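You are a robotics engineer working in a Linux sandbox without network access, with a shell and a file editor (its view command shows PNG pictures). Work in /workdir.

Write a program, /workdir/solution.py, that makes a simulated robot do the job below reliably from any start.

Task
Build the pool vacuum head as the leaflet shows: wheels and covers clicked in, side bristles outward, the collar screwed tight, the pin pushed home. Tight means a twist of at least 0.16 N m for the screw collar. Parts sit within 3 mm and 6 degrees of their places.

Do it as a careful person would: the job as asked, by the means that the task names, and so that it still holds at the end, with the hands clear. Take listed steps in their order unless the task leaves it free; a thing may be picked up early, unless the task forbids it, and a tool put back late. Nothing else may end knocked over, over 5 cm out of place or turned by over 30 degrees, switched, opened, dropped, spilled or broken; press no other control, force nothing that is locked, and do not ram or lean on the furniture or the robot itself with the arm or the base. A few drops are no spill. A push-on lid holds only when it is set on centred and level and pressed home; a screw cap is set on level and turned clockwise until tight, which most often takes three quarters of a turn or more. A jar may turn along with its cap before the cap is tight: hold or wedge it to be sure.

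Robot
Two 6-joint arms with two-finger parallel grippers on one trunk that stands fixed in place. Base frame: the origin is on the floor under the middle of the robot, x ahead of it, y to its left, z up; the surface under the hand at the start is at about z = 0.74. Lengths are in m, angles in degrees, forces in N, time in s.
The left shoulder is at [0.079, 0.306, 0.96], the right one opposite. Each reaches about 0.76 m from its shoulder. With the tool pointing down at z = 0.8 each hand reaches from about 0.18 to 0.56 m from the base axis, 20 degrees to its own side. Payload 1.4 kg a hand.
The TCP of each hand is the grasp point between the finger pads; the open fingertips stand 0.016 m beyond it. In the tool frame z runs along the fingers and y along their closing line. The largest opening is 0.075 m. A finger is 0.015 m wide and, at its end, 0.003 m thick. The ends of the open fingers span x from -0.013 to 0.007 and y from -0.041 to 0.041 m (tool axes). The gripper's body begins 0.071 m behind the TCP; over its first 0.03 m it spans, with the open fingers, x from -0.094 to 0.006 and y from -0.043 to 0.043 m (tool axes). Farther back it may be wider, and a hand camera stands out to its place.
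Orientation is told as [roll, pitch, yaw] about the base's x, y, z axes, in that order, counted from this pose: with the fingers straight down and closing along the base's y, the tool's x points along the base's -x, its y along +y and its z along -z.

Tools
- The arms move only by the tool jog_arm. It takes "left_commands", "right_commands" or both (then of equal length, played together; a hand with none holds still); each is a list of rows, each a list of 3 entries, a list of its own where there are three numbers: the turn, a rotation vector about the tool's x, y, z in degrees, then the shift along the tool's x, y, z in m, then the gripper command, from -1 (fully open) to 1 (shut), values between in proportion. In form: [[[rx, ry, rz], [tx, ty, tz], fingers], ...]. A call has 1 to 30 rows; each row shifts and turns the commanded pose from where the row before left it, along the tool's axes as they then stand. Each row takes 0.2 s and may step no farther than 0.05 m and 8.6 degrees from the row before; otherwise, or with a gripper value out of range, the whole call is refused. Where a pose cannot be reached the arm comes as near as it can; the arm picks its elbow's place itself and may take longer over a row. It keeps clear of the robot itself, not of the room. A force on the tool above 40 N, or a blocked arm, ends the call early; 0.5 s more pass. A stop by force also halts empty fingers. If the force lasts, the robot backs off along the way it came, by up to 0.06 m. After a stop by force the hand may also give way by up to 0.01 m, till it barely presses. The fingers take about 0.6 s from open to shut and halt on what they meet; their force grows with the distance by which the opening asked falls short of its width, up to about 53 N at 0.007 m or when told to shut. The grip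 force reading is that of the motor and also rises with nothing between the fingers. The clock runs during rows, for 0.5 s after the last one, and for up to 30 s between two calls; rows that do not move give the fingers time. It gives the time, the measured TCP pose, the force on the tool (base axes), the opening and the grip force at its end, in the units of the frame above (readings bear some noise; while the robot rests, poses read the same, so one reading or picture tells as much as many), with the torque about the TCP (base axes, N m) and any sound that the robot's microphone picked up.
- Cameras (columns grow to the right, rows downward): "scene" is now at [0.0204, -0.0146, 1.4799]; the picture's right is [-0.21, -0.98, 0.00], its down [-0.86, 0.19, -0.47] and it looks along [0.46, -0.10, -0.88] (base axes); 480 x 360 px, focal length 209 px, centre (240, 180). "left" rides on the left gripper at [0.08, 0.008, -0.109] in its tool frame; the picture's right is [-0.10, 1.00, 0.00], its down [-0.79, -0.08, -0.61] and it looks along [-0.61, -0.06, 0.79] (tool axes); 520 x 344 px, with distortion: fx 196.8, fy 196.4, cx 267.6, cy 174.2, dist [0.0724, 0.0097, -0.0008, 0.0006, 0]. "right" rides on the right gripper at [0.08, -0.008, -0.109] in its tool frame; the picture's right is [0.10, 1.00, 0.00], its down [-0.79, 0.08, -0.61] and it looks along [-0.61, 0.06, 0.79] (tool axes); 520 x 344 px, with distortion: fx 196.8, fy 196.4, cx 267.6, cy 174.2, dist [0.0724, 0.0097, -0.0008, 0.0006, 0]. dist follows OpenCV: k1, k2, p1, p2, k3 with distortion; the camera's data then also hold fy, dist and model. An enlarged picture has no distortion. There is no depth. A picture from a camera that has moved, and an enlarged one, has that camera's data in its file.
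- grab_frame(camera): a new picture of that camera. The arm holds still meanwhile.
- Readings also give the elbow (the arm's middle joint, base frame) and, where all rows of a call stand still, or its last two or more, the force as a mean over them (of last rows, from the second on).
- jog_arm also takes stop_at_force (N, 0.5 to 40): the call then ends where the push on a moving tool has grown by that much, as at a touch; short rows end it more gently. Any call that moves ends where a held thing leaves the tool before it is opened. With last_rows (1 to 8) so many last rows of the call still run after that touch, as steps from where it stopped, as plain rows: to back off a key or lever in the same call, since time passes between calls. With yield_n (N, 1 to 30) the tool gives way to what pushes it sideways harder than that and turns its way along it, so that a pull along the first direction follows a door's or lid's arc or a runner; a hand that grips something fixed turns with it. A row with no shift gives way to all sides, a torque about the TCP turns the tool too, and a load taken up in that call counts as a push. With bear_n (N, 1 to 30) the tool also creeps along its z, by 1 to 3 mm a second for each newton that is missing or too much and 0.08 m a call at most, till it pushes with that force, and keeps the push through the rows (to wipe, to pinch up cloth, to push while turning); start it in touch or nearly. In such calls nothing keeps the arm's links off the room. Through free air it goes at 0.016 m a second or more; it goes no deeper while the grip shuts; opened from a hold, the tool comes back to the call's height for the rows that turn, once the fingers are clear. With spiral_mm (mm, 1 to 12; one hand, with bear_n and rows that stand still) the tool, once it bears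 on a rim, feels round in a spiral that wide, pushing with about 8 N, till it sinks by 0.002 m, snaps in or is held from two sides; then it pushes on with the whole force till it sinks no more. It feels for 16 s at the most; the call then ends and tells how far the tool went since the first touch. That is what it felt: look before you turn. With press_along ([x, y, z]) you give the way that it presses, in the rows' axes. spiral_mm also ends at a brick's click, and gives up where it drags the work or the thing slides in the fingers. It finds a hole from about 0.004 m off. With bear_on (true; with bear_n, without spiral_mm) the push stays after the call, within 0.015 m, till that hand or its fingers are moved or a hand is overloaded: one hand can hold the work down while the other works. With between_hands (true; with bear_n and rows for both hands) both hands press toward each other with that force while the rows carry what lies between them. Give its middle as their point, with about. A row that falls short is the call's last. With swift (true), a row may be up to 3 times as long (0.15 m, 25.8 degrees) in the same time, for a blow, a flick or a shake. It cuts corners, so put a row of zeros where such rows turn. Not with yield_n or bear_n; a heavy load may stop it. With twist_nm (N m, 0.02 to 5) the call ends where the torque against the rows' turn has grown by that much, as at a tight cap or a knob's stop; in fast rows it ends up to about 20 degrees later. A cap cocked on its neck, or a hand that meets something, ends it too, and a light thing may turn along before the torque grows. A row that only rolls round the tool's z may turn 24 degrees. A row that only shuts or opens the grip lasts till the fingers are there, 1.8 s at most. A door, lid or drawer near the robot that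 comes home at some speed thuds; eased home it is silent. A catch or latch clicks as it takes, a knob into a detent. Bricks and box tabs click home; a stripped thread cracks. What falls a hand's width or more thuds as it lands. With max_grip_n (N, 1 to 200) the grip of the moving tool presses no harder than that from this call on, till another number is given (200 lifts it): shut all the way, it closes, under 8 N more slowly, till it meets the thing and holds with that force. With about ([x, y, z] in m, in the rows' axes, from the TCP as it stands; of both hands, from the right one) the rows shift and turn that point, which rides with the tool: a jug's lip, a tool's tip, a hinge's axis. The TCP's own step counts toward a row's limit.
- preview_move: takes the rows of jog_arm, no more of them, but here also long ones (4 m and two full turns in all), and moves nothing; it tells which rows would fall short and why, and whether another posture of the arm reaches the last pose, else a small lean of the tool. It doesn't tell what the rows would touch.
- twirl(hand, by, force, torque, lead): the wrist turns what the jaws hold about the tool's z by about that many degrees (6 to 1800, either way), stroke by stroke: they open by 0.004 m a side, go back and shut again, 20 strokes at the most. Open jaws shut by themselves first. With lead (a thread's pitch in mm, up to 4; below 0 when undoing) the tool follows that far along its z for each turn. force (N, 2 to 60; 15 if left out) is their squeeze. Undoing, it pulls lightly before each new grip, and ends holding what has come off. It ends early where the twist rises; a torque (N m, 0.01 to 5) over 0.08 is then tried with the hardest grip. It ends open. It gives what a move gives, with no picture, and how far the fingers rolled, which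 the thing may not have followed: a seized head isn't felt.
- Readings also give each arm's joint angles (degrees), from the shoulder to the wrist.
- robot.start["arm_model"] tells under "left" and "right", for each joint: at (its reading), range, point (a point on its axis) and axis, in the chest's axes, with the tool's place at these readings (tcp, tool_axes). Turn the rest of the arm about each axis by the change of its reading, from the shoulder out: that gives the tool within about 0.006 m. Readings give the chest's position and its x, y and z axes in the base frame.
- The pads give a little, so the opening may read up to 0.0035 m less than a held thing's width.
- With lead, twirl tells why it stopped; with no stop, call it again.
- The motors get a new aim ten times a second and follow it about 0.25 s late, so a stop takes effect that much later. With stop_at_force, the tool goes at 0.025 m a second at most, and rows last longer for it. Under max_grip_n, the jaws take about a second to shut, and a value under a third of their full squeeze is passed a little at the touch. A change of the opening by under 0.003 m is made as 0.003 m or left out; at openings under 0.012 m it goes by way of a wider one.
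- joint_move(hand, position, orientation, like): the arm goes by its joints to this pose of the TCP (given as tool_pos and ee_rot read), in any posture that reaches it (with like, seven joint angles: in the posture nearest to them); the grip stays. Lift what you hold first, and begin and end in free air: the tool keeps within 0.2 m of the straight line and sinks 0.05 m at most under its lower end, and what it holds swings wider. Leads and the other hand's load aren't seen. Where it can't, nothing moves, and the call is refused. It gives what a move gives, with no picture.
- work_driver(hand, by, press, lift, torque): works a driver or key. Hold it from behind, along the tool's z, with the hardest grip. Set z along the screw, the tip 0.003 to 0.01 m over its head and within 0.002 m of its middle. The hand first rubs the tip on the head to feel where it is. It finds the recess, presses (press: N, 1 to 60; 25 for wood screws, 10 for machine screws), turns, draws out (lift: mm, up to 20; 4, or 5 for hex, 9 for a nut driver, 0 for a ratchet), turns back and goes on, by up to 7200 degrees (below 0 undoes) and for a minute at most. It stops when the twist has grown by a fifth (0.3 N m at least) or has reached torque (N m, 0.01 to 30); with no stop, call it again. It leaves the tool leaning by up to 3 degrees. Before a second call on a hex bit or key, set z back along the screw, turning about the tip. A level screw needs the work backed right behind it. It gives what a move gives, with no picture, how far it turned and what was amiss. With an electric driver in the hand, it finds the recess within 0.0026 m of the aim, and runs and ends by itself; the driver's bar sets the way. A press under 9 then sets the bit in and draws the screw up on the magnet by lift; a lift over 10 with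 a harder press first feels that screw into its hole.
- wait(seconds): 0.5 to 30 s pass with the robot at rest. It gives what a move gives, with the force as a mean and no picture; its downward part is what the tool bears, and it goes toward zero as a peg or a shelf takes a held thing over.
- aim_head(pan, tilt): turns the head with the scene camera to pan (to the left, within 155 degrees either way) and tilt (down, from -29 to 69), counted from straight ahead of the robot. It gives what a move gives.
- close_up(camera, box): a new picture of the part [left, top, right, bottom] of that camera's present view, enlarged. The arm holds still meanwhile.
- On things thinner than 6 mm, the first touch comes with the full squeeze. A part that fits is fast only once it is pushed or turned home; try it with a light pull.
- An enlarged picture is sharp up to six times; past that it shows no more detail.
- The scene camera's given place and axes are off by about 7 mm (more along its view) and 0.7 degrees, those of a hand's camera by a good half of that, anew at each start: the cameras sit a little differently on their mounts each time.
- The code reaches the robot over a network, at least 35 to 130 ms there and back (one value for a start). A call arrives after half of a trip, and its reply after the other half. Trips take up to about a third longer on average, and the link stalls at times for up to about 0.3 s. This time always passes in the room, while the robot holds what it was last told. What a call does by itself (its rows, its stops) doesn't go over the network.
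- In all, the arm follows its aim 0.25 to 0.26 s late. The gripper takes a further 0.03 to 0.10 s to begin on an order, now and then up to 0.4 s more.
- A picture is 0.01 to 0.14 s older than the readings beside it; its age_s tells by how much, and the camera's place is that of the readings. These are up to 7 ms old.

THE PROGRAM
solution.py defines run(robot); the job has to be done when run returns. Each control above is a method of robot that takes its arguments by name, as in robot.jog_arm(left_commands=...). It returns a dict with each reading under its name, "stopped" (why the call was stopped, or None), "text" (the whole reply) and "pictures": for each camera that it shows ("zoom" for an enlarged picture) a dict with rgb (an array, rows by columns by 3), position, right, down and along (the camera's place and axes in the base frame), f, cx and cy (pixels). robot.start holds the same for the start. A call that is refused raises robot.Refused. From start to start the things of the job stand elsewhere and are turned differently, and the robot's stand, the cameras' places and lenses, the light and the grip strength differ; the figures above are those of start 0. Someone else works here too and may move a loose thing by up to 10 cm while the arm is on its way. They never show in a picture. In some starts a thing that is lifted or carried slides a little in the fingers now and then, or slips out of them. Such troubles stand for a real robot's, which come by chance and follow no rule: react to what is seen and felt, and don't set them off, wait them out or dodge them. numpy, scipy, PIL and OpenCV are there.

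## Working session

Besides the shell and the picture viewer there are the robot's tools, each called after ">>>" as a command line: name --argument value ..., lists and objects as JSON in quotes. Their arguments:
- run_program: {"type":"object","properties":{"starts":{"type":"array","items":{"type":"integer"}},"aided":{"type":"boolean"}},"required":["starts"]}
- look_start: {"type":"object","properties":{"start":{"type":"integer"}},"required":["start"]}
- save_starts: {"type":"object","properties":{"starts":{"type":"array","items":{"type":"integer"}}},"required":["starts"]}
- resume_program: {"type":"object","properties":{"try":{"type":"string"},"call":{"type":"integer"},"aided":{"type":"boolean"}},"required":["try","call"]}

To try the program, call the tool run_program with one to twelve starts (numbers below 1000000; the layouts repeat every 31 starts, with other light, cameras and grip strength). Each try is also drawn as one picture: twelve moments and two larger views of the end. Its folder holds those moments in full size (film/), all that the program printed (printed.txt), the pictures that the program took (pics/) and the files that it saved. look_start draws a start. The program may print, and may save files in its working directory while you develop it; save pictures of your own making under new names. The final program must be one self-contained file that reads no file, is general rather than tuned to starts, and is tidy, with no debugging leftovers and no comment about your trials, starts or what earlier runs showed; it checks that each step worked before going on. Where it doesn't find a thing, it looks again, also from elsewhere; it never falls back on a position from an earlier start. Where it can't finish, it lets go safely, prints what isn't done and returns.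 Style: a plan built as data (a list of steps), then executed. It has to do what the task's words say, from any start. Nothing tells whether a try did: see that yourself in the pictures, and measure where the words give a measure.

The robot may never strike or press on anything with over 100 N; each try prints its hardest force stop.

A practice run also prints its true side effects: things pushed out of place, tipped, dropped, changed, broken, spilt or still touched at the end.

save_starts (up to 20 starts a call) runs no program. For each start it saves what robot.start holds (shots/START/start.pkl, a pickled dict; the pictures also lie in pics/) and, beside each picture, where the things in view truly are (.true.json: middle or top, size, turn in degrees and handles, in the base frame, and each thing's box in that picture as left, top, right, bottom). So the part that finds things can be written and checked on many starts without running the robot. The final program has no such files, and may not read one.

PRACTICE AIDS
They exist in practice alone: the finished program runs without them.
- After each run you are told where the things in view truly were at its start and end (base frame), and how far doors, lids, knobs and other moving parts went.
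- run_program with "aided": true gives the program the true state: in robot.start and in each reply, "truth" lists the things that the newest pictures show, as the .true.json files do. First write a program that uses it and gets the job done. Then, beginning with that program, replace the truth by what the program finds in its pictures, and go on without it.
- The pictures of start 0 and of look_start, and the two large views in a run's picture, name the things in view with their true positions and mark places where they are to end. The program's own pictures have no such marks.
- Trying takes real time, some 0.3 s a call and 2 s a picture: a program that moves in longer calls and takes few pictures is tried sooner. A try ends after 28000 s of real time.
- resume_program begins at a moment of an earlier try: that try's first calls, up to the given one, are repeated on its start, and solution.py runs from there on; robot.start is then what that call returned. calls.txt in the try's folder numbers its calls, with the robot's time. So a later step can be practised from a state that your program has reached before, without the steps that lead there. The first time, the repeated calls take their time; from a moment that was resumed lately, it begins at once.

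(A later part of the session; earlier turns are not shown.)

```bash
cd /workdir; cat src/e_bench.py src/f_plan.py
```

```text
# ---------------------------------------------------------------- what is where

def leaflet_shape():
    """The room that the leaflet takes up behind the deck."""
    s = Shape()
    for i in range(6):
        s.box((255 + 15 * i, 420), (-225, 225), (0, 50 + 50 * i), False)
    return s


def trunk_shape():
    """The room that the robot's own stand and shoulders take up."""
    s = Shape()
    s.box((-150, 170), (-450, 450), (740, 900), False)
    for y in (-300, 0, 300):
        s.drum(70, 900, 1080, at=(60 * bool(y), y))
    return s


LEAFLET = leaflet_shape()
UNSEEN = block_shape(300, 700, 124)                     # the room in which the tallest part may stand
TRUNK = trunk_shape(), pose()


def level(T):
    return turned(T, turn_onto(T[:3, 2], UP))


def apart(A, B):
    return norm((A - B)[:2, 3])


@dataclass(eq=False)
class Thing:
    kind: Kind
    T: np.ndarray
    askew: bool = False                                 # it lies on something uneven


class Bench:
    """The deck, the parts fitted to it (in its frame) and the loose things on the table."""

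    def __init__(self, robot):
        self.robot, self.deck, self.middle = robot, None, None
        self.fitted, self.loose, self.mistaken, self.carried = [], [], [], None

    def assembly(self, without=None):
        return [(DECK.shape, self.deck)] + [(t.kind.shape, self.deck @ t.T) for t in self.fitted if t is not without]

    def solids(self, without=None, near=None):
        things = [(t.kind.shape, t.T) for t in self.loose if t is not without]
        return [(s, T) for s, T in self.assembly(without) + things
                if near is None or apart(T, near) < (0.3 if s in (DECK.shape, TRAY.shape) else 0.15)]

    def obstacles(self, without=None):
        return self.solids(without) + [(LEAFLET, pose(self.middle)), TRUNK]

    def airspace(self):
        """The obstacles, and all the room that the fork may take up if it has not been found."""
        return self.obstacles() + [(UNSEEN, pose(self.middle + [0.1, 0, 0]))] * self.missing(FORK)

    def top(self):
        return max(apply(T, np.vstack(shape.corners))[:, 2].max() for shape, T in self.assembly())

    def on_table(self, P, inset=0.0):
        x, y = np.moveaxis(P[..., :2] - self.middle[:2], -1, 0)
        return ((x > inset - 0.195) & (x < 0.42 - inset) & (abs(y) < 0.645 - inset)
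                & ((x < 0.265 - inset) | (abs(y) > 0.235 + inset)))

    def missing(self, kind):
        return max(1, len(kind.seats)) - sum(t.kind is kind for t in self.loose + self.fitted) - (self.carried is kind)

    def overview(self):
        """Finds the deck and the loose things with the scene camera."""
        pic = mosaic(self.robot)
        P = pic.ground(TABLE + PLATE)
        ahead = ((abs(P[..., 0] - 0.42) < 0.32) & (abs(P[..., 1]) < 0.5)).astype(np.float32)
        guesses = [DECK.lying(rz(a * DEG), *pic.on_plane(u, UP * (TABLE + PLATE))[:2])
                   for u in blobs(pic, DECK, ahead, 1) for a in range(-40, 41, 2)]
        if not guesses:
            raise Trouble('the deck is not in sight')
        others = []
        T = search(DECK_PLATE, 'blue', guesses, pic, others, 0.14)[0][1]
        T = fit(DECK_PLATE, T, [pic], belief((10, 10, 8), (0.2, 0.2, 5)), others, (10, 6, 3), tone='blue')[0]
        T, quality = fit(DECK.shape, T, [pic], belief((10, 10, 8), (0.2, 0.2, 5)), others, (3, 2))
        if quality < 0.2:
            raise Trouble('the deck is not in sight')
        flat = shifted(level(T), UP * (TABLE + PLATE - T[2, 3]))
        pic.T = flat @ inv(T) @ pic.T
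        if self.deck is None or apart(flat, self.deck) > 0.02 or angle(flat[:3, :3].T @ self.deck[:3, :3]) > 3 * DEG:
            self.deck = flat
        if self.middle is None:
            self.middle = np.array([*flat[:2, 3], TABLE])
        self.survey(pic, [], 2.0, self.mistaken)

    def survey(self, pic, hand, radius, mistaken=(), around=None):
        """Finds anew all the loose things that the picture shows within that radius."""
        P = pic.ground(TABLE + 0.015)
        around = pose(self.middle) if around is None else around
        free = self.on_table(P) & (np.linalg.norm(P[..., :2] - around[:2, 3], axis=2) < radius)
        self.loose = [t for t in self.loose if apart(t.T, around) > radius - 0.02 or t.kind in (TRAY, STAND) and hand
                      or share_seen(t.kind.shape, t.T, pic, hand + self.solids(t, t.T)) < 0.7]
        for shape, T in hand + self.assembly():
            free &= cv2.dilate(pic.cover(shape, T), np.ones((5, 5))) == 0
        for kinds in ([FORK], [SWIVEL], [COLLAR], [TRAY], [RING, COVER, PIN], [STAND], [BRUSH, WEIGHT, WHEEL]):
            kinds = [kind for kind in kinds if self.missing(kind) > 0]
            unclaimed = free.copy()
            for thing in self.loose:
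                if thing.kind not in (TRAY, STAND) or STAND in kinds:
                    unclaimed &= cv2.dilate(pic.cover(thing.kind.shape, thing.T), np.ones((5, 5))) == 0
            found = [f for kind in kinds for f in self.candidates(kind, pic, hand, unclaimed.astype(np.float32))]
            for score, kind, T in sorted(found, key=lambda f: f[1].plain - f[0]):
                if (self.missing(kind) > 0 and score > kind.plain and not self.taken(kind, T, pic)
                        and not any(k is kind and apart(T, M) < 0.025 for k, M in mistaken)):
                    self.loose.append(Thing(kind, kind.like(T, self.deck)))
                    dev_fit('survey', kind.name, score, T)  # DEV

    def candidates(self, kind, pic, hand, free):
        heights = {FORK: (0.02, 0.06, 0.11), SWIVEL: (0.01, 0.055)}.get(kind, [kind.lying(np.eye(3), 0, 0)[2, 3] - TABLE])
        for u in blobs(pic, kind, free, 14 if kind.tone in ('white', 'grey', 'dark') else 3 + self.missing(kind)):
            places = [pic.on_plane(u, UP * (TABLE + h)) for h in heights]
            guesses = [T for p in places for T in kind.guesses(*p[:2], {TRAY: 5, FORK: 30}.get(kind, 15))]
            others = hand + [(t.kind.shape, t.T) for t in self.loose
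                             if t.kind in (FORK, SWIVEL) and apart(t.T, guesses[0]) < 0.2]
            score, T = match(kind, guesses, pic, others, {TRAY: 0.13, FORK: 0.04}.get(kind, 0.025))[0]
            if share_seen(kind.shape, T, pic, others) > 0.35:
                yield score, kind, T

    def taken(self, kind, T, pic):
        """Whether another thing already accounts for that place or for that part of the picture."""
        mask = pic.cover(kind.shape, T)
        return any(apart(T, t.T) < 0.024 or (mask & pic.cover(t.kind.shape, t.T)).sum() > 0.6 * mask.sum()
                   for t in self.loose if (t.kind.tone == 'card') == (kind.tone == 'card'))

    def inspect(self, arm, thing, rough):
        """Measures a loose thing with the hand's camera; False if it is not there."""
        kind, hand = thing.kind, [(hand_shape(arm.opening), arm.T)]
        others, poses = hand + self.solids(thing, thing.T), [thing.T]
        if rough:
            wide = arm.picture()
            guesses = poses if thing.askew else kind.guesses(*thing.T[:2, 3], 12)
            poses = [T for _, T in match(kind, guesses, wide, hand, 0.03, 5)]
        close = arm.picture(poses[0][:3, 3], 1.7 if kind is FORK else 2.5)
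        info, found = belief((5, 5, 3), (4, 4, 8) if kind is WHEEL or thing.askew else (1, 1, 8)), []
        expected = (lambda T: T) if thing.askew else kind.settled
        for T in poses:
            T, quality = fit(kind.shape, T, [close], info, others, (4, 2, 1, 0.6), expected(T))
            found.append((rating(kind, T, quality, close, others), T))
        T = max(found, key=lambda f: f[0])[1]
        T, quality = measure(kind.shape, T, [close], info, others, expected(T))
        score = rating(kind, T, quality, close, others)
        dev_fit('inspect', kind.name, (score, quality), T, close, kind.shape, others)  # DEV
        if quality < 0.22 or score < 0.7 * kind.plain:
            return False
        thing.T = kind.like(T, self.deck if kind is FORK and rough else thing.T)
        if rough:
            self.check_neighbours(wide, hand, thing)
        return True

    def check_neighbours(self, pic, hand, thing):
        for other in self.loose:
            if other is not thing and apart(other.T, thing.T) < 0.16:
                others = hand + self.solids(other, other.T)
                if share_seen(other.kind.shape, other.T, pic, others) > 0.7:
                    score, T = match(other.kind, [other.T], pic, hand, 0.025)[0]
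                    if score > other.kind.plain:
                        other.T = T

    def sight_deck(self, pics, hand, reach):
        """The deck's pose, within reach of where it was, in a whole and an enlarged picture; and how well it fits."""
        dev_deck(self, pics, hand, reach)  # DEV
        others, T = hand + self.assembly()[1:], self.deck
        for reaches in [(30, 20), (12, 8), (5, 3)][reach <= 20 * MM:]:
            info = belief(reach / MM / 2, reach / MM / 8)
            T = Outline(DECK.shape, T, pics[:1], others, 'blue').fit(T, info, reaches, self.deck)[0]
        T = Outline(DECK.shape, T, pics, others, gap=8).best([self.deck, T], belief(6, 2), 4, 0.005)[0]
        T, quality = fit(DECK.shape, T, pics, belief(5, 2), others, (1.2, 0.7))
        dev_fit('deck', 'deck', quality, T, pics[-1], DECK.shape, others)  # DEV
        return T, quality

    def glimpse_deck(self, pic, hand):
        """The same from an enlarged picture alone, for when the hand has hardly moved."""
        others, info = hand + self.assembly()[1:], belief((3, 3, 0.5), (0.15, 0.15, 1))
        T = Outline(DECK.shape, self.deck, [pic], others, gap=7).best([self.deck], info, 3, 0.005, self.deck)[0]
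        T, quality = fit(DECK.shape, T, [pic], info, others, (1.2, 0.6), self.deck)
        dev_fit('deck', 'glimpse', quality, T, pic, DECK.shape, others)  # DEV
        return T, quality


# ---------------------------------------------------------------- room to move

def cloud(shape, gap):
    """Points, about gap apart, along the edges and across the faces of the shape's solids."""
    points = []
    for corners in shape.corners:
        for a, b, c in corners[ConvexHull(corners).simplices]:
            n = int(max(norm(a - b), norm(b - c), norm(c - a)) / gap) + 1
            w = grid(np.arange(n + 1), np.arange(n + 1)) / n
            w = w[w.sum(1) <= 1.001]
            points.append(a + w @ [b - a, c - a])
    points = np.vstack(points)
    points = points[np.argsort(-np.linalg.norm(points - points.mean(0), axis=1))]
    return points[np.unique(np.round(points / gap), axis=0, return_index=True)[1]].astype(np.float32)


@lru_cache(maxsize=64)
def finger_cloud(width):
    """The fingers, shut on a thing of that width and let go of it."""
    shut, loose = (cloud(finger_shape(w), 4 * MM) for w in (width, min(WIDEST, width + 14 * MM)))
    keep = np.arange(len(shut)) % 4 == 0
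    return np.r_[shut[(shut[:, 2] > 0) | keep], loose[loose[:, 2] > 0], loose[loose[:, 2] <= 0][::3]]


def body_cloud():
    s = Shape()
    s.box((-94, 8), (-47, 47), (-105, -68), False)
    s.drum(38, -200, -105, at=(-44, 0))
    s.box((66, 97), (-23, 23), (-128, -95), False)
    s.box((0, 66), (-15, 15), (-135, -112), False)
    return cloud(s, 15 * MM)


BODY = body_cloud()
EYE = np.array([80, 0, -109]) * MM


def placed(poses, points):
    poses = poses.astype(np.float32)
    return points @ poses[..., :3, :3].swapaxes(-1, -2) + poses[..., None, :3, 3]


class Relief:
    """The height of whatever stands on the table, with a narrow, a middling and a wide margin around it."""
    CELL, CORNER = 2 * MM, np.float32([-0.4, -1.0])

    def __init__(self, solids):
        top = np.full((1000, 700), TABLE, np.float32)
        for P in sorted((apply(T, c) for shape, T in solids for c in shape.corners), key=lambda P: P[:, 2].max()):
            hull = cv2.convexHull(np.round((P[:, :2] - self.CORNER) / self.CELL).astype(np.int32))
            cv2.fillConvexPoly(top, hull, float(max(TABLE, P[:, 2].max())))
        self.maps = [cv2.dilate(top, cv2.getStructuringElement(cv2.MORPH_ELLIPSE, (n, n))) for n in (3, 9, 19)]

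    def gap(self, P, margin):
        """How high the lowest of the points P is over what is under it."""
        cell = np.clip((P[..., :2] - self.CORNER) / self.CELL + 0.5, 0, [699, 999]).astype(int)
        return (P[..., 2] - self.maps[margin][cell[..., 1], cell[..., 0]]).min(-1)


def reach_cost(arm, tools, shifts):
    """How awkward the tool poses are for the arm, also when so shifted; infinite where it can't take them."""
    leeway = np.min([arm.chain.leeway(arm.calibration.rough_joints(pose(d) @ tools)) for d in shifts], 0)
    lean = np.arccos(np.clip(-tools[..., 2, 2], -1, 1))
    cost = (lean / (30 * DEG)) ** 2 + (np.maximum(0, 22 * DEG - leeway) / (14 * DEG)) ** 2
    return np.where((leeway > 2 * DEG) & (lean < 58 * DEG), cost, np.inf)


def crowding_cost(tools, width, relief):
    """How near the hand comes to things, and whether they block its camera; infinite where it would touch."""
    fingers, body = placed(tools, finger_cloud(width)), placed(tools, BODY)
    sight = placed(tools, np.float32(np.linspace(EYE, FINGERTIPS, 14)[:-2]))
    cost = 0.8 * (relief.gap(fingers, 1) < 0) + 1.0 * (relief.gap(body, 2) < 15 * MM) + 1.5 * (relief.gap(sight, 0) < 0)
    return np.where((relief.gap(fingers, 0) > 0.5 * MM) & (relief.gap(body, 1) > 5 * MM), cost, np.inf)


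def hold_costs(arm, poses, turns, holds, relief, shifts):
    """For each pose of a part and each hold: the cost with the best of the turns, and the tool's pose."""
    turns = np.array([pose(R=R) for R in turns])
    tools = np.array(poses)[:, None, None] @ turns @ np.array([hold.tool for hold in holds])[:, None]
    cost = reach_cost(arm, tools, shifts)
    rank = np.argsort(np.argsort(cost, -1), -1)
    cost[rank >= max(3, 200 // len(poses))] = np.inf
    for i, hold in enumerate(holds):
        open_ = np.isfinite(cost[:, i])
        if open_.any():
            cost[:, i][open_] += hold.cost + crowding_cost(tools[:, i][open_], hold.width, relief)
    best = cost.argmin(-1)[..., None]
    return np.take_along_axis(cost, best, -1)[..., 0], np.take_along_axis(tools, best[..., None, None], 2)[:, :, 0]


class Route:
    """The cheapest ways to bring a part of some kind to a seat, if need be by setting it down on the way."""
    RELAY = 4.0
    LIFTS = (UP * 0, UP * 0.045)

    def __init__(self, bench, arms, kind, seat):
        self.bench, self.arms, self.kind, self.seat = bench, arms, kind, seat
        self.spots, self.relays = None, 0

    def to_seat(self, arm, holds, relief):
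        kind, inward = self.kind, self.bench.deck[:3, :3] @ self.kind.inward
        before = -inward * (kind.gates[0][0] + 12) * MM
        T = shifted(self.bench.deck @ self.seat, -inward * kind.short * MM)
        cost, tools = hold_costs(arm, [T], kind.either or kind.same, holds, relief, (0 * UP, before, before + UP * 0.02))
        return np.where([hold.fits for hold in holds], cost[0], np.inf), tools[0]

    def find_spots(self, thing):
        """Poses in which to set the part down, and what it costs to go on from each."""
        kind, relief = self.kind, Relief(self.bench.obstacles(thing))
        places = grid(np.arange(0.24, 0.62, 0.012), np.arange(-0.4, 0.4, 0.012), [TABLE + MM])
        radius = np.linalg.norm(np.vstack(kind.shape.corners)[:, :2], axis=1).max()
        ring = np.c_[np.r_[circle(12), circle(6) / 2] * radius, np.zeros(18)]
        places = places[self.bench.on_table(places, radius + 0.015) & (relief.gap(places[:, None] + ring, 2) > 0)]
        places = places[spread(places[:, :2], 24, np.linalg.norm(places[:, :2] - [0.3, 0], axis=1).argmin(), 0.04)]
        poses = [kind.lying(rz(a * DEG) @ R, x, y, 0) for x, y, _ in places for R in kind.rests[:kind.steady]
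                 for a in range(0, max(1, kind.period if kind is not FORK else 360), 30)]
        there = np.array([hold_costs(arm, poses, kind.same, kind.pinches, relief, self.LIFTS)[0] for arm in self.arms])
        onward = direct = np.array([self.to_seat(arm, kind.pinches, relief)[0] for arm in self.arms])
        for _ in range(3):
            rest = self.RELAY + (there + onward[:, None]).min((0, 2))
            onward = np.minimum(direct, (there + rest[:, None]).min(1))
        self.spots = np.array(poses), rest, onward

    def pick(self, thing, near=None):
        """The cost, the arm, the hold and the tool's pose with which to take the thing; best near a given pose."""
        relief, options = Relief(self.bench.obstacles(thing)), []
        sunk = UP * max(0, TABLE - self.kind.bottom(thing.T))
        for i, arm in enumerate(self.arms):
            cost, tools = hold_costs(arm, [shifted(thing.T, sunk)], self.kind.same, self.kind.pinches, relief, self.LIFTS)
            onward = self.spots[2][i] if self.spots else self.to_seat(arm, self.kind.pinches, relief)[0]
            for c, hold, tool in zip(cost[0] + onward, self.kind.pinches, tools[0]):
                far = near is not None and (near[0] is not arm or angle(tool[:3, :3].T @ near[1][:3, :3]) > 15 * DEG)
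                options.append((c + 0.7 * far, arm, hold, shifted(tool, -sunk)))
        return min(options, key=lambda o: o[0])

    def choose(self, things):
        """The thing that is best taken next."""
        costs = [self.pick(thing)[0] for thing in things]
        if min(costs) > self.RELAY + 1 and not self.spots:
            self.find_spots(things[int(np.argmin(costs))])
            return self.choose(things)
        note('choose', np.array(costs), bool(self.spots))  # DEV
        return things[int(np.argmin(costs))]

    def place(self, arm, hold, afresh=False):
        """Where to take a part that is so held: the tool's pose there, and whether that is at the seat."""
        relief = Relief(self.bench.obstacles())
        (cost,), (tool,) = self.to_seat(arm, [hold], relief)
        cost += 100 * afresh
        if cost > self.RELAY + 2 + 2 * self.relays:
            if not self.spots:
                self.find_spots(None)
            poses, rest, _ = self.spots
            costs, tools = hold_costs(arm, poses, self.kind.same, [hold], relief, self.LIFTS)
            costs = costs[:, 0] + np.minimum(rest, 50) + 2 * np.linalg.norm(poses[:, :2, 3] - arm.T[:2, 3], axis=1)
            if costs.min() < cost:
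                self.relays += 1
                return tools[costs.argmin(), 0], False
        if not np.isfinite(cost):
            raise Trouble('there is no place within reach for it')
        return tool, True


def best_hold(arms, busy, poses, holds, relief, span=1):
    """The arm, and its tool's poses, with which to hold a part through `span` successive ones of these poses."""
    options = []
    for arm in arms:
        cost, tools = hold_costs(arm, poses, [np.eye(3)], holds, relief, (0 * UP, 0.025 * UP))
        for i, j in np.ndindex(len(poses) - span + 1, len(holds)):
            options.append((cost[i:i + span, j].max() + 0.7 * (arm is not busy), arm, tools[i:i + span, j]))
    cost, arm, tools = min(options, key=lambda o: o[0])
    note('best hold', '%.1f' % cost, arm.side, arm.calibration.joints(tools[0]) / DEG, arm.calibration.joints(tools[-1]) / DEG)  # DEV
    if not np.isfinite(cost):
        raise Trouble('neither hand gets at it')
    return arm, tools


def spread(points, count, first, least=0.0):
    """Indices of up to so many points that lie far from each other."""
    chosen, distance = [first], np.linalg.norm(points - points[first], axis=1)
    while len(chosen) < count and distance.max() > least:
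        chosen.append(distance.argmax())
        distance = np.minimum(distance, np.linalg.norm(points - points[chosen[-1]], axis=1))
    return chosen


def viewpoints(arm, point, distances, relief, clear=0.03):
    """Tool poses from which the hand's camera looks down at the point past the fingertips, and their joints."""
    sight = unit([-0.42, 0, 0.9])
    tools = np.array([pose(point, rz(h) @ ry(-a) @ rx(b) @ DOWN) @ pose(-EYE - sight * d) for h, a, b, d in
                      grid(np.arange(0, 360, 15) * DEG, np.array([-30, -15, 0, 12, 25]) * DEG,
                           np.array([-15, 0, 15]) * DEG, distances)])
    q = arm.calibration.rough_joints(tools)
    good = arm.chain.leeway(q) > 12 * DEG
    good[good] = relief.gap(placed(tools[good], np.r_[BODY, finger_cloud(WIDEST)]), 2) > clear
    return tools[good], q[good]


def way_over(arm, goal, relief, load):
    """The lowest path by which the tool, with a load's points, passes from over its place to over the goal."""
    points = np.r_[BODY, finger_cloud(round(arm.opening, 3))[::3], load].astype(np.float32)
    ends, best = (arm.T, goal), (np.inf, None)
    for height in np.arange(min(T[2, 3] for T in ends), 1.1, 0.012):
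        a, b = (arm.calibration.joints(shifted(T, UP * max(0, height - T[2, 3]))) for T in ends)
        middle = arm.calibration.pose((a + b) / 2)
        outward = unit((middle[:3, 3] - arm.chain.root) * [1, 1, 0])
        for detour in (0, -0.06, 0.06, -0.12, -0.18) if apart(*ends) > 0.12 else (0,):
            via = arm.calibration.joints(shifted(middle, outward * detour + UP * max(0, height - middle[2, 3])))
            path = np.r_[np.linspace(a, via, 16), np.linspace(via, b, 16)[1:]]
            cost = height + 0.15 * abs(detour)
            if cost < best[0] and relief.gap(placed(np.array([arm.calibration.pose(q) for q in path]), points),
                                             2).min() > 12 * MM:
                best = cost, (a, via, b)
        if height > best[0]:
            break
    if best[1] is None:
        raise Trouble('there is no free way')
    return best[1]
```

```bash
cd /workdir; cat src/g_job.py
```

```text
# ---------------------------------------------------------------- the work

class Worker:
    """Moves one arm at a time, and knows what it holds."""

    def __init__(self, robot):
        self.robot, self.bench = robot, Bench(robot)
        self.arms = [Arm(robot, 'left'), Arm(robot, 'right')]
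        self.arm, self.kind, self.hold, self.clarity = None, None, None, 0.0

    # -- getting about

    def hand(self):
        """The hand and what it holds, as they hide things from its camera."""
        return [(hand_shape(self.arm.opening), self.arm.T)] + ([(self.kind.shape, self.held())] if self.hold else [])

    def held(self):
        return self.arm.T @ inv(self.hold.tool)

    def carry(self, kind, hold=None):
        self.kind, self.hold, self.clarity = kind, hold, 0.0
        self.bench.carried, self.arm.load = kind, kind.weight if kind else 0.0

    def travel(self, goal):
        """Goes up, over all that is in the way, and down to the goal."""
        arm = self.arm
        load = apply(inv(self.hold.tool), cloud(self.kind.shape, 12 * MM)) if self.hold else np.zeros((0, 3))
        start, via, end = way_over(arm, goal, Relief(self.bench.airspace()), load)
        if norm(offset(arm.T, arm.calibration.pose(start))[:3]) > 5 * MM:
            arm.line(arm.calibration.pose(start))
        arm.follow([via, end], 5 * DEG)
        if norm(offset(arm.calibration.pose(end), goal)[:3]) > 5 * MM:
            arm.line(goal)

    def park(self):
        if self.arm:
            self.travel(self.arm.calibration.pose(PARKED))

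    def use(self, arm):
        if arm is not self.arm:
            self.park()
            self.arm = arm
        arm.resume()

    # -- getting ready

    def clear_view(self):
        for arm in self.arms:
            arm.resume()
            raised = arm.calibration.joints(shifted(arm.T, UP * max(0, 1.0 - arm.T[2, 3])))
            arm.follow([raised, np.r_[-60 * DEG, PARKED[1:]], PARKED], 6 * DEG)

    def survey(self):
        self.park()
        self.bench.overview()

    def find_fingers(self):
        """Corrects the camera's place on the hand by the outline of the fingers."""
        arm, fits = self.arm, []
        for width in (0.025, 0.055):
            arm.open(width)
            pic, fingers = arm.picture(apply(arm.T, np.array([0, 0, -5 * MM])), 2.7), finger_shape(arm.opening)
            pic.T, along = arm.mount, arm.mount[:3, 2]
            pic.maps['dark'] = ramp(pic.image.max(2), 84, 43)
            starts = search(fingers, 'dark', [pose(along * d * MM) for d in (-5, 0, 5)], pic, (), 0.012, along)
            T, quality = max((fit(fingers, T, [pic], belief(4, 0.4), (), (3, 2, 1, 0.5), pose()) for _, T in starts),
                             key=lambda f: f[1])
            dev_fit('fingers', arm.side, quality, T, pic, fingers, ())  # DEV
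            if quality > 0.5:
                fits.append(offset(pose(), T))
        arm.open(WIDEST)
        if fits:
            arm.mount = inv(moved(pose(), np.mean(fits, 0))) @ arm.mount
        return bool(fits)

    def calibrate(self, arm):
        """Learns where the tool truly is from views of the deck in many postures."""
        self.use(arm)
        relief, deck = Relief(self.bench.airspace()), self.bench.deck
        side = np.sign(arm.chain.root[1])
        points = [apply(deck, np.array([0, y * side, 0])) for y in (0.11, 0.02, -0.06)]
        fingers_found, tried = False, []
        for _ in range(16):
            close = len(arm.calibration.views) >= 3
            distances = np.array((0.22, 0.27) if close else (0.27, 0.33)) + 0.08 * self.bench.missing(FORK)
            found = [viewpoints(arm, p, distances, relief, 0.03 if close else 0.06) for p in points]
            tools, q = (np.concatenate(x) for x in zip(*found))
            gaps = [np.linalg.norm((q - other) * [1.5, 1.5, 1, 1, 1.5, 0.5], axis=1) for other in tried]
            best = np.min(gaps, 0).argmax() if tried else reach_cost(arm, tools, [0 * UP]).argmin()
            tried.append(q[best])
            self.travel(tools[best])
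            fingers_found = fingers_found or self.find_fingers()
            pics = [arm.picture(), arm.picture(apply(arm.T, np.array([0.01, 0, 0.09])), 1.8)]
            T, quality = self.bench.sight_deck(pics, self.hand(), 0.025 if close else 0.055)
            note('calib', '%.2f' % quality, offset(arm.T, deck @ inv(T) @ arm.T) / np.repeat([MM, DEG], 3))  # DEV
            if fingers_found and quality > 0.38:
                arm.calibration.learn(arm.q, arm.strain, deck @ inv(T) @ arm.T)
            if len(arm.calibration.views) >= 10:
                return
        if len(arm.calibration.views) < 5:
            raise Trouble('the hand camera does not make out the deck')

    # -- looking for parts

    def unseen(self):
        return [kind for kind in PARTS if self.bench.missing(kind) > 0]

    def look_around(self, point):
        self.bench.survey(self.arm.picture(), self.hand(), 0.17, around=pose(point))

    def sweep(self):
        """Looks over the table with the hands' cameras till all parts are found, first behind the tall things."""
        bench = self.bench
        eye = np.array(self.robot.start['pictures']['scene']['position'])
        shadows = [t.T[:3, 3] + 0.07 * unit((t.T[:3, 3] - eye) * [1, 1, 0]) for t in bench.loose if t.kind is FORK]
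        places = [bench.middle + [x, y, 0] for x, y in (
            (0.17, -0.2), (0.17, -0.42), (-0.08, -0.48), (-0.08, -0.26), (0.17, 0.0),
            (0.17, 0.2), (0.17, 0.42), (-0.08, 0.48), (-0.08, 0.26), (-0.12, 0.0))]
        for point in shadows + places:
            if not self.unseen():
                return
            point, relief, options = np.r_[point[:2], TABLE], Relief(bench.airspace()), []
            for arm in self.arms[:] if not self.hold else [self.arm]:
                tools = viewpoints(arm, point, (0.28, 0.34), relief)[0]
                slant = 1 + unit([-0.42, 0, 0.9]) @ tools[:, 2, :3].T
                options += zip(slant * 8 + reach_cost(arm, tools, [0 * UP]) / 2 + (arm is not self.arm), [arm] * 999, tools)
            if options:
                _, arm, tool = min(options, key=lambda o: o[0])
                self.use(arm)
                self.travel(tool)
                self.look_around(point)
                note('sweep', point, [k.name for k in self.unseen()])  # DEV

    # -- taking a part

    def take(self, route):
        kind, bench = route.kind, self.bench
        things = [t for t in bench.loose if t.kind is kind]
        if not things:
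            raise Lost(f'no {kind.name} is in sight')
        thing, near = route.choose(things), None
        for _ in range(4):
            cost, arm, hold, tool = route.pick(thing, near)
            if not np.isfinite(cost):
                raise Trouble(f'the {kind.name} is out of reach')
            above = shifted(tool, UP * max(0.04, kind.top(thing.T) + 0.045 - tool[2, 3]))
            if near and arm is near[0] and apart(tool, near[1]) < 0.03 and angle(tool[:3, :3].T @ near[1][:3, :3]) < 0.35:
                break
            self.use(arm)
            arm.prepare(WIDEST)
            self.travel(above)
            self.inspect(thing, True)
            near = arm, tool
        note('take', kind.name, arm.side, '%.1f' % cost, 'at', thing.T[:3, 3] * 1e3, 'w', hold.width, 'q', arm.calibration.joints(tool) / DEG)  # DEV
        grasp = inv(thing.T) @ tool
        arm.prepare(hold.width + 18 * MM)
        arm.line(shifted(tool, UP * (above[2, 3] - tool[2, 3] - 0.02)))
        self.inspect(thing)
        arm.line(thing.T @ grasp)
        self.inspect(thing)
        arm.trim(thing.T @ grasp, FINGERTIPS, kind.aim * MM)
        arm.shut(kind.squeeze)
        note('grip', arm.opening * 1e3, hold.width * 1e3, arm.reply[arm.side + '_grasp_force'])  # DEV
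        if not -4.5 * MM < arm.opening - hold.width < 2.5 * MM:
            arm.open(hold.width + 18 * MM)
            raise Trouble(f'the fingers did not shut on the {kind.name} as they should')
        bench.loose.remove(thing)
        twin = min((thing.T @ pose(R=S) for S in kind.same), key=lambda T: angle((inv(T @ hold.tool) @ tool)[:3, :3]))
        grasp = inv(twin) @ arm.T
        self.carry(kind, replace(hold, tool=grasp @ pose([0, apply(inv(grasp) @ hold.tool, FINGERTIPS)[1], 0])))
        arm.line(shifted(arm.T, UP * 0.025))
        self.sight_held()

    def inspect(self, thing, rough=False):
        if not self.bench.inspect(self.arm, thing, rough):
            self.bench.loose.remove(thing)
            self.bench.mistaken.append((thing.kind, thing.T))
            raise Lost(f'the {thing.kind.name} is not where it was')

    def check_grip(self):
        if self.hold and self.arm.opening < self.hold.width - 6 * MM:
            name = self.kind.name
            self.carry(None)
            raise Lost(f'the {name} has slipped out of the fingers')

    def sight_held(self, pic=None, others=()):
        """Measures how the part sits in the fingers, and looks farther if it seems to have slid."""
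        self.check_grip()
        kind, arm, T = self.kind, self.arm, self.held()
        pic = pic or arm.picture(T[:3, 3], kind.zoom)
        others, info = self.hand()[:1] + list(others), belief((2, 1, 2), (1.5, 4, 1.5), arm.T[:3, :3])
        best = measure(kind.shape, T, [pic], info, others)
        if best[1] < max(0.3, 0.8 * self.clarity):
            tips = arm.T @ pose(FINGERTIPS)
            for turn in (0, -7, 7, -15, 15, -25, 25)[:1 if kind is WHEEL else 7]:
                starts = [tips @ pose([x, 0, z], ry(turn * DEG)) @ inv(tips) @ T
                          for x, z in grid([0, -5, 5], [0, -5, 5, 10]) * MM]
                start = Outline(kind.shape, starts[0], [pic], others).best(starts, info, 2.5, 1)[0]
                found = fit(kind.shape, start, [pic], info, others, (1.5, 0.6))
                best = found if found[1] > best[1] + 0.06 else best
        dev_fit('held', kind.name, best[1], best[0], pic, kind.shape, others)  # DEV
        d = offset(inv(arm.T) @ T, inv(arm.T) @ best[0]) / np.repeat([MM, DEG], 3)  # DEV
        if abs(d).max() > 1 or not self.clarity or best[1] < 0.8 * self.clarity: note('held', '%.2f' % best[1], d, 'w %.1f' % (arm.opening * 1e3))  # DEV
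        self.hold, self.clarity = replace(self.hold, tool=inv(best[0]) @ arm.T), best[1]

    def let_go(self):
        arm, width = self.arm, self.hold.width
        self.carry(None)
        arm.relax()
        arm.open(width + 14 * MM)
        arm.rise(0.04)

    def set_down(self, tool):
        arm, kind = self.arm, self.kind
        part = tool @ inv(self.hold.tool)
        self.travel(shifted(tool, UP * 0.018))
        self.sight_held()
        arm.line(shifted(part @ self.hold.tool, -UP * 2 * MM), learn=False)
        self.bench.loose.append(Thing(kind, kind.settled(self.held())))
        self.let_go()

    # -- at the deck

    def sight_seat(self, reach=0.0):
        """Measures the deck, which may be off by `reach`, and the held part together; gives the enlarged picture."""
        self.check_grip()
        arm, bench = self.arm, self.bench
        close = (self.held()[:3, 3], self.kind.zoom) if self.hold else (apply(arm.T, np.array([0, 0, 0.03])), 1.9)
        pics = [arm.picture(*close)]
        T, quality = (bench.deck, 0) if reach else bench.glimpse_deck(pics[0], self.hand())
        for reach in (max(reach, 6 * MM), 55 * MM):
            if quality < 0.37:
                pics = pics if len(pics) > 1 else [arm.picture(), *pics]
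                T, quality = max((T, quality), bench.sight_deck(pics, self.hand(), reach), key=lambda f: f[1])
        d = offset(bench.deck, T) / np.repeat([MM, DEG], 3)  # DEV
        if abs(d).max() > 2.5 or quality < 0.4: note('deck', '%.2f' % quality, d)  # DEV
        if quality < 0.28:
            raise Lost('the deck is not where it was')
        bench.deck = T
        if self.hold:
            self.sight_held(pics[-1], bench.assembly())
        return pics[-1]

    def reach_on_deck(self, arm, tool, width, above=0.03):
        """Takes the empty hand down to a pose in the deck's frame."""
        self.use(arm)
        arm.prepare(width)
        self.travel(shifted(self.bench.deck @ tool, UP * above))
        self.sight_seat(12 * MM)
        arm.line(shifted(self.bench.deck @ tool, UP * 0.012))
        self.sight_seat()
        arm.trim(shifted(self.bench.deck @ tool, UP * 0.012), FINGERTIPS, 1.5 * MM)
        arm.line(self.bench.deck @ tool)
        self.sight_seat()

    def sight_fitted(self, part):
        """Where a fitted part is in the deck's frame."""
        kind, bench, pic = part.kind, self.bench, self.sight_seat(12 * MM)
        T, others = bench.deck @ part.T, self.hand() + bench.assembly(part)
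        info = belief(0.4 + 3 * abs(np.array(kind.inward)), 3, bench.deck[:3, :3])
        starts = [shifted(T, -bench.deck[:3, :3] @ kind.inward * d * MM) for d in np.arange(0, kind.proud, 4)]
        guided = max((measure(kind.shape, start, [pic], info, others) for start in starts), key=lambda f: f[1])
        free = measure(kind.shape, guided[0], [pic], belief(6, 6), others)
        T, quality = free if free[1] > guided[1] + 0.12 else guided
        dev_fit('seated', kind.name, quality, T, pic, kind.shape, others, bench.deck @ part.T)  # DEV
        note('SEATED', kind.name, '%.2f %.2f' % (guided[1], free[1]), offset(part.T, inv(bench.deck) @ T) / np.repeat([MM, DEG], 3), offset(part.T, inv(bench.deck) @ free[0])[:3] / MM, self.arm.sounds)  # DEV
        if quality < 0.22:
            bench.fitted.remove(part)
            raise Lost(f'the {kind.name} is not in its seat')
        return inv(bench.deck) @ T

    def tamp(self, part):
        """Presses a part home with the fingertips, harder and harder till it clicks."""
        kind, bench, tip = part.kind, self.bench, np.array([7, 0, 16]) * MM
        top = [0, 0, kind.top(part.T) - part.T[2, 3] + 3 * MM]
        holds = [Pinch(pose(top, rz(h * DEG) @ ry(-a * DEG) @ DOWN) @ pose(-tip), 12 * MM, 0, True)
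                 for h in (90, 270) for a in (5, 15, 25, 35)]
        arm, (tool,) = best_hold(self.arms, self.arm, [bench.deck @ pose(part.T[:3, 3])], holds, Relief(bench.obstacles()))
        tool = inv(bench.deck) @ tool
        self.reach_on_deck(arm, shifted(tool, UP * 4 * MM), 12 * MM)
        arm.trim(bench.deck @ shifted(tool, UP * 4 * MM), tip, 1.2 * MM)
        arm.line(bench.deck @ shifted(tool, -UP * 6 * MM), learn=False)
        with suppress(Halted):
            for force in (15, 24, 31, 38, 46)[:5 if kind.clicks else 2]:
                if not self.clicked():
                    arm.press(-UP * force, tip)
                    note('tamp', force, np.array(arm.reply[arm.side + '_wrist_force']), (apply(inv(bench.deck) @ arm.T, tip) - apply(tool, tip)) / MM)  # DEV
        arm.relax()
        arm.rise(0.04)

    def clicked(self):
        return any(arm.sounds.rfind('snap') > arm.sounds.rfind('pop') for arm in self.arms)

    def hush(self):
        for arm in self.arms:
            arm.sounds = ''


class Seating:
    """Brings the held part through its gates into its seat. Lengths are in mm, along the deck's axes.

    One big joint drives the part in, as that keeps its line best; others steer it beforehand. What the camera
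    tells is a little off, so it keeps odds on where the opening truly is, and betters them with every try."""
    OFFSETS = np.linspace(-5, 5, 51)

    def __init__(self, worker, seat, tool):
        self.worker, self.arm, self.kind, self.bench = worker, worker.arm, worker.kind, worker.bench
        self.inward = np.array(self.kind.inward, float)
        self.across = np.eye(3)[self.inward == 0]
        self.seated = pose(seat[:3, 3], (inv(self.bench.deck) @ tool @ inv(worker.hold.tool))[:3, :3])
        self.nose = self.inward @ self.seated[:3, :3] * self.kind.nose * MM
        self.joints = ([1, 3, 4] if self.inward[2] else [0, 1, 3]) + [5] * bool(self.kind.period)
        self.driver, self.farther = np.arange(6) == self.joints[0], self.kind.farther
        radii = np.hypot(*np.meshgrid(self.OFFSETS, self.OFFSETS))
        self.odds = np.exp(-0.5 * (radii / 0.7) ** 2) + 0.03 * np.exp(-0.5 * (radii / 2) ** 2)

    def ray(self):
        return unit((inv(self.worker.hold.tool) - self.arm.mount)[:3, 3]) @ (inv(self.arm.T) @ self.bench.deck)[:3, :3]

    def tip(self):
        return apply(inv(self.worker.hold.tool), self.nose)

    def way(self):
        return self.bench.deck[:3, :3] @ self.inward

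    def goal(self, before, aim=(0, 0)):
        away = np.dot(aim, self.across) + self.farther * self.ray() - before * self.inward
        return self.bench.deck @ shifted(self.seated, away * MM) @ self.worker.hold.tool

    def drive(self, distance, q):
        """The driver's turn that takes the nose inward by that distance."""
        return self.driver * distance * MM / (self.way() @ self.arm.chain.jacobian(q, self.tip())[:3, self.joints[0]])

    def standing(self):
        """How far the nose is before the seat, how far it is off to the sides, and the part's tilt."""
        part = inv(self.bench.deck) @ self.worker.held()
        miss = (apply(part, self.nose) - apply(self.seated, self.nose)) / MM - self.farther * self.ray()
        axis = (part @ inv(self.seated))[:3, :3] @ self.inward
        return -miss @ self.inward, self.across @ miss, norm(np.cross(axis, self.inward))

    def look(self, reach=0.0):
        self.worker.sight_seat(reach)
        note('standing', '%.1f' % self.standing()[0], self.standing()[1], rotvec((inv(self.bench.deck) @ self.worker.held() @ inv(self.seated))[:3, :3]) / DEG)  # DEV

    def next_gate(self):
        before, _, tilt = self.standing()
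        return next((gate for gate in self.kind.gates if before + 22 * tilt > gate[0] - 2.2), None)

    def chances(self, play, offsets):
        return ndtr((play - abs(self.OFFSETS - offsets)) / 0.3)

    def best_aim(self, gate):
        A, B = (self.chances(play, self.OFFSETS[:, None]) for play in gate[1:])
        return self.OFFSETS[list(np.unravel_index((A @ self.odds @ B).argmax(), A.shape))]

    def approach(self):
        """Sights the seat from over the whole assembly."""
        hover = self.goal(self.kind.gates[0][0] + 8)
        bottom = self.kind.bottom(hover @ inv(self.worker.hold.tool))
        self.worker.travel(shifted(hover, UP * max(0.01, self.bench.top() + 0.012 - bottom)))
        self.arm.resume()
        self.look(12 * MM)

    def set_out(self, gate):
        """Goes, with all joints, to where a stroke leads into the gate with the part level."""
        q = self.arm.calibration.joints(self.goal(gate[0]))
        self.arm.line(self.arm.calibration.pose(q - self.drive(8, q)))
        self.look(6 * MM)

    def line_up(self, gate, aim):
        room, leeway = (6.5, 2.5) if gate is self.kind.gates[0] else (4.5, 1.4)
        tolerance = np.where(self.driver, leeway, np.clip(0.35 * min(gate[1:]), 0.22, 0.8)) * MM
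        self.arm.trim(self.goal(gate[0], aim), self.tip(), tolerance, self.joints, self.drive(room, self.arm.q))

    def stroke(self, before):
        turns = self.arm.corrections(self.goal(before), self.tip(), self.joints)[0]
        with suppress(Halted):
            self.arm.follow(self.arm.q + turns * self.driver, 0.6 * DEG, self.driver, learn=False)

    def try_gate(self, gate):
        before, _, tilt = self.standing()
        if before > gate[0] + 14 or tilt > 2.2 * DEG and gate is self.kind.gates[0]:
            self.set_out(gate)
        aim = self.best_aim(gate)
        self.line_up(gate, aim)
        if min(gate[1:]) < 1:
            self.look()
            self.line_up(gate, aim)
        self.stroke(gate[0] - 8)
        self.look()
        if self.next_gate() is gate:
            slope = self.ray() @ self.inward
            self.farther -= 0.7 * np.clip(self.standing()[0] - gate[0], -3, 3) * slope / (slope ** 2 + 0.05)
            for at in (aim, self.standing()[1]):
                self.odds *= 1 - 0.55 * np.outer(*map(self.chances, gate[1:], at))
        note('GATE', gate[0], 'aim', aim, 'BLOCKED farther %.1f' % self.farther if self.next_gate() is gate else 'passed')  # DEV

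    def push_home(self):
        kind, arm = self.kind, self.arm
        with suppress(Halted):
            if self.standing()[0] > kind.short + 4:
                arm.line(self.goal(kind.short), 1.5 * DEG, learn=False)
                self.look()  # DEV
            left = max(0, self.standing()[0] - kind.short)
            for force in kind.pushes:
                if not self.worker.clicked():
                    arm.press(self.way() * force, self.tip(), self.way() * left * MM)
                    note('press', force, np.array(arm.reply[arm.side + '_wrist_force']))  # DEV
                left = 0

    def run(self):
        self.approach()
        self.set_out(self.kind.gates[0])
        for _ in range(14 + 3 * len(self.kind.gates)):
            gate = self.next_gate()
            if gate is None or self.worker.clicked():
                self.push_home()
                self.worker.check_grip()
                self.bench.fitted.append(Thing(self.kind, self.seated))
                return self.worker.let_go()
            self.try_gate(gate)
        raise Trouble(f'the {self.kind.name} does not go in')
```

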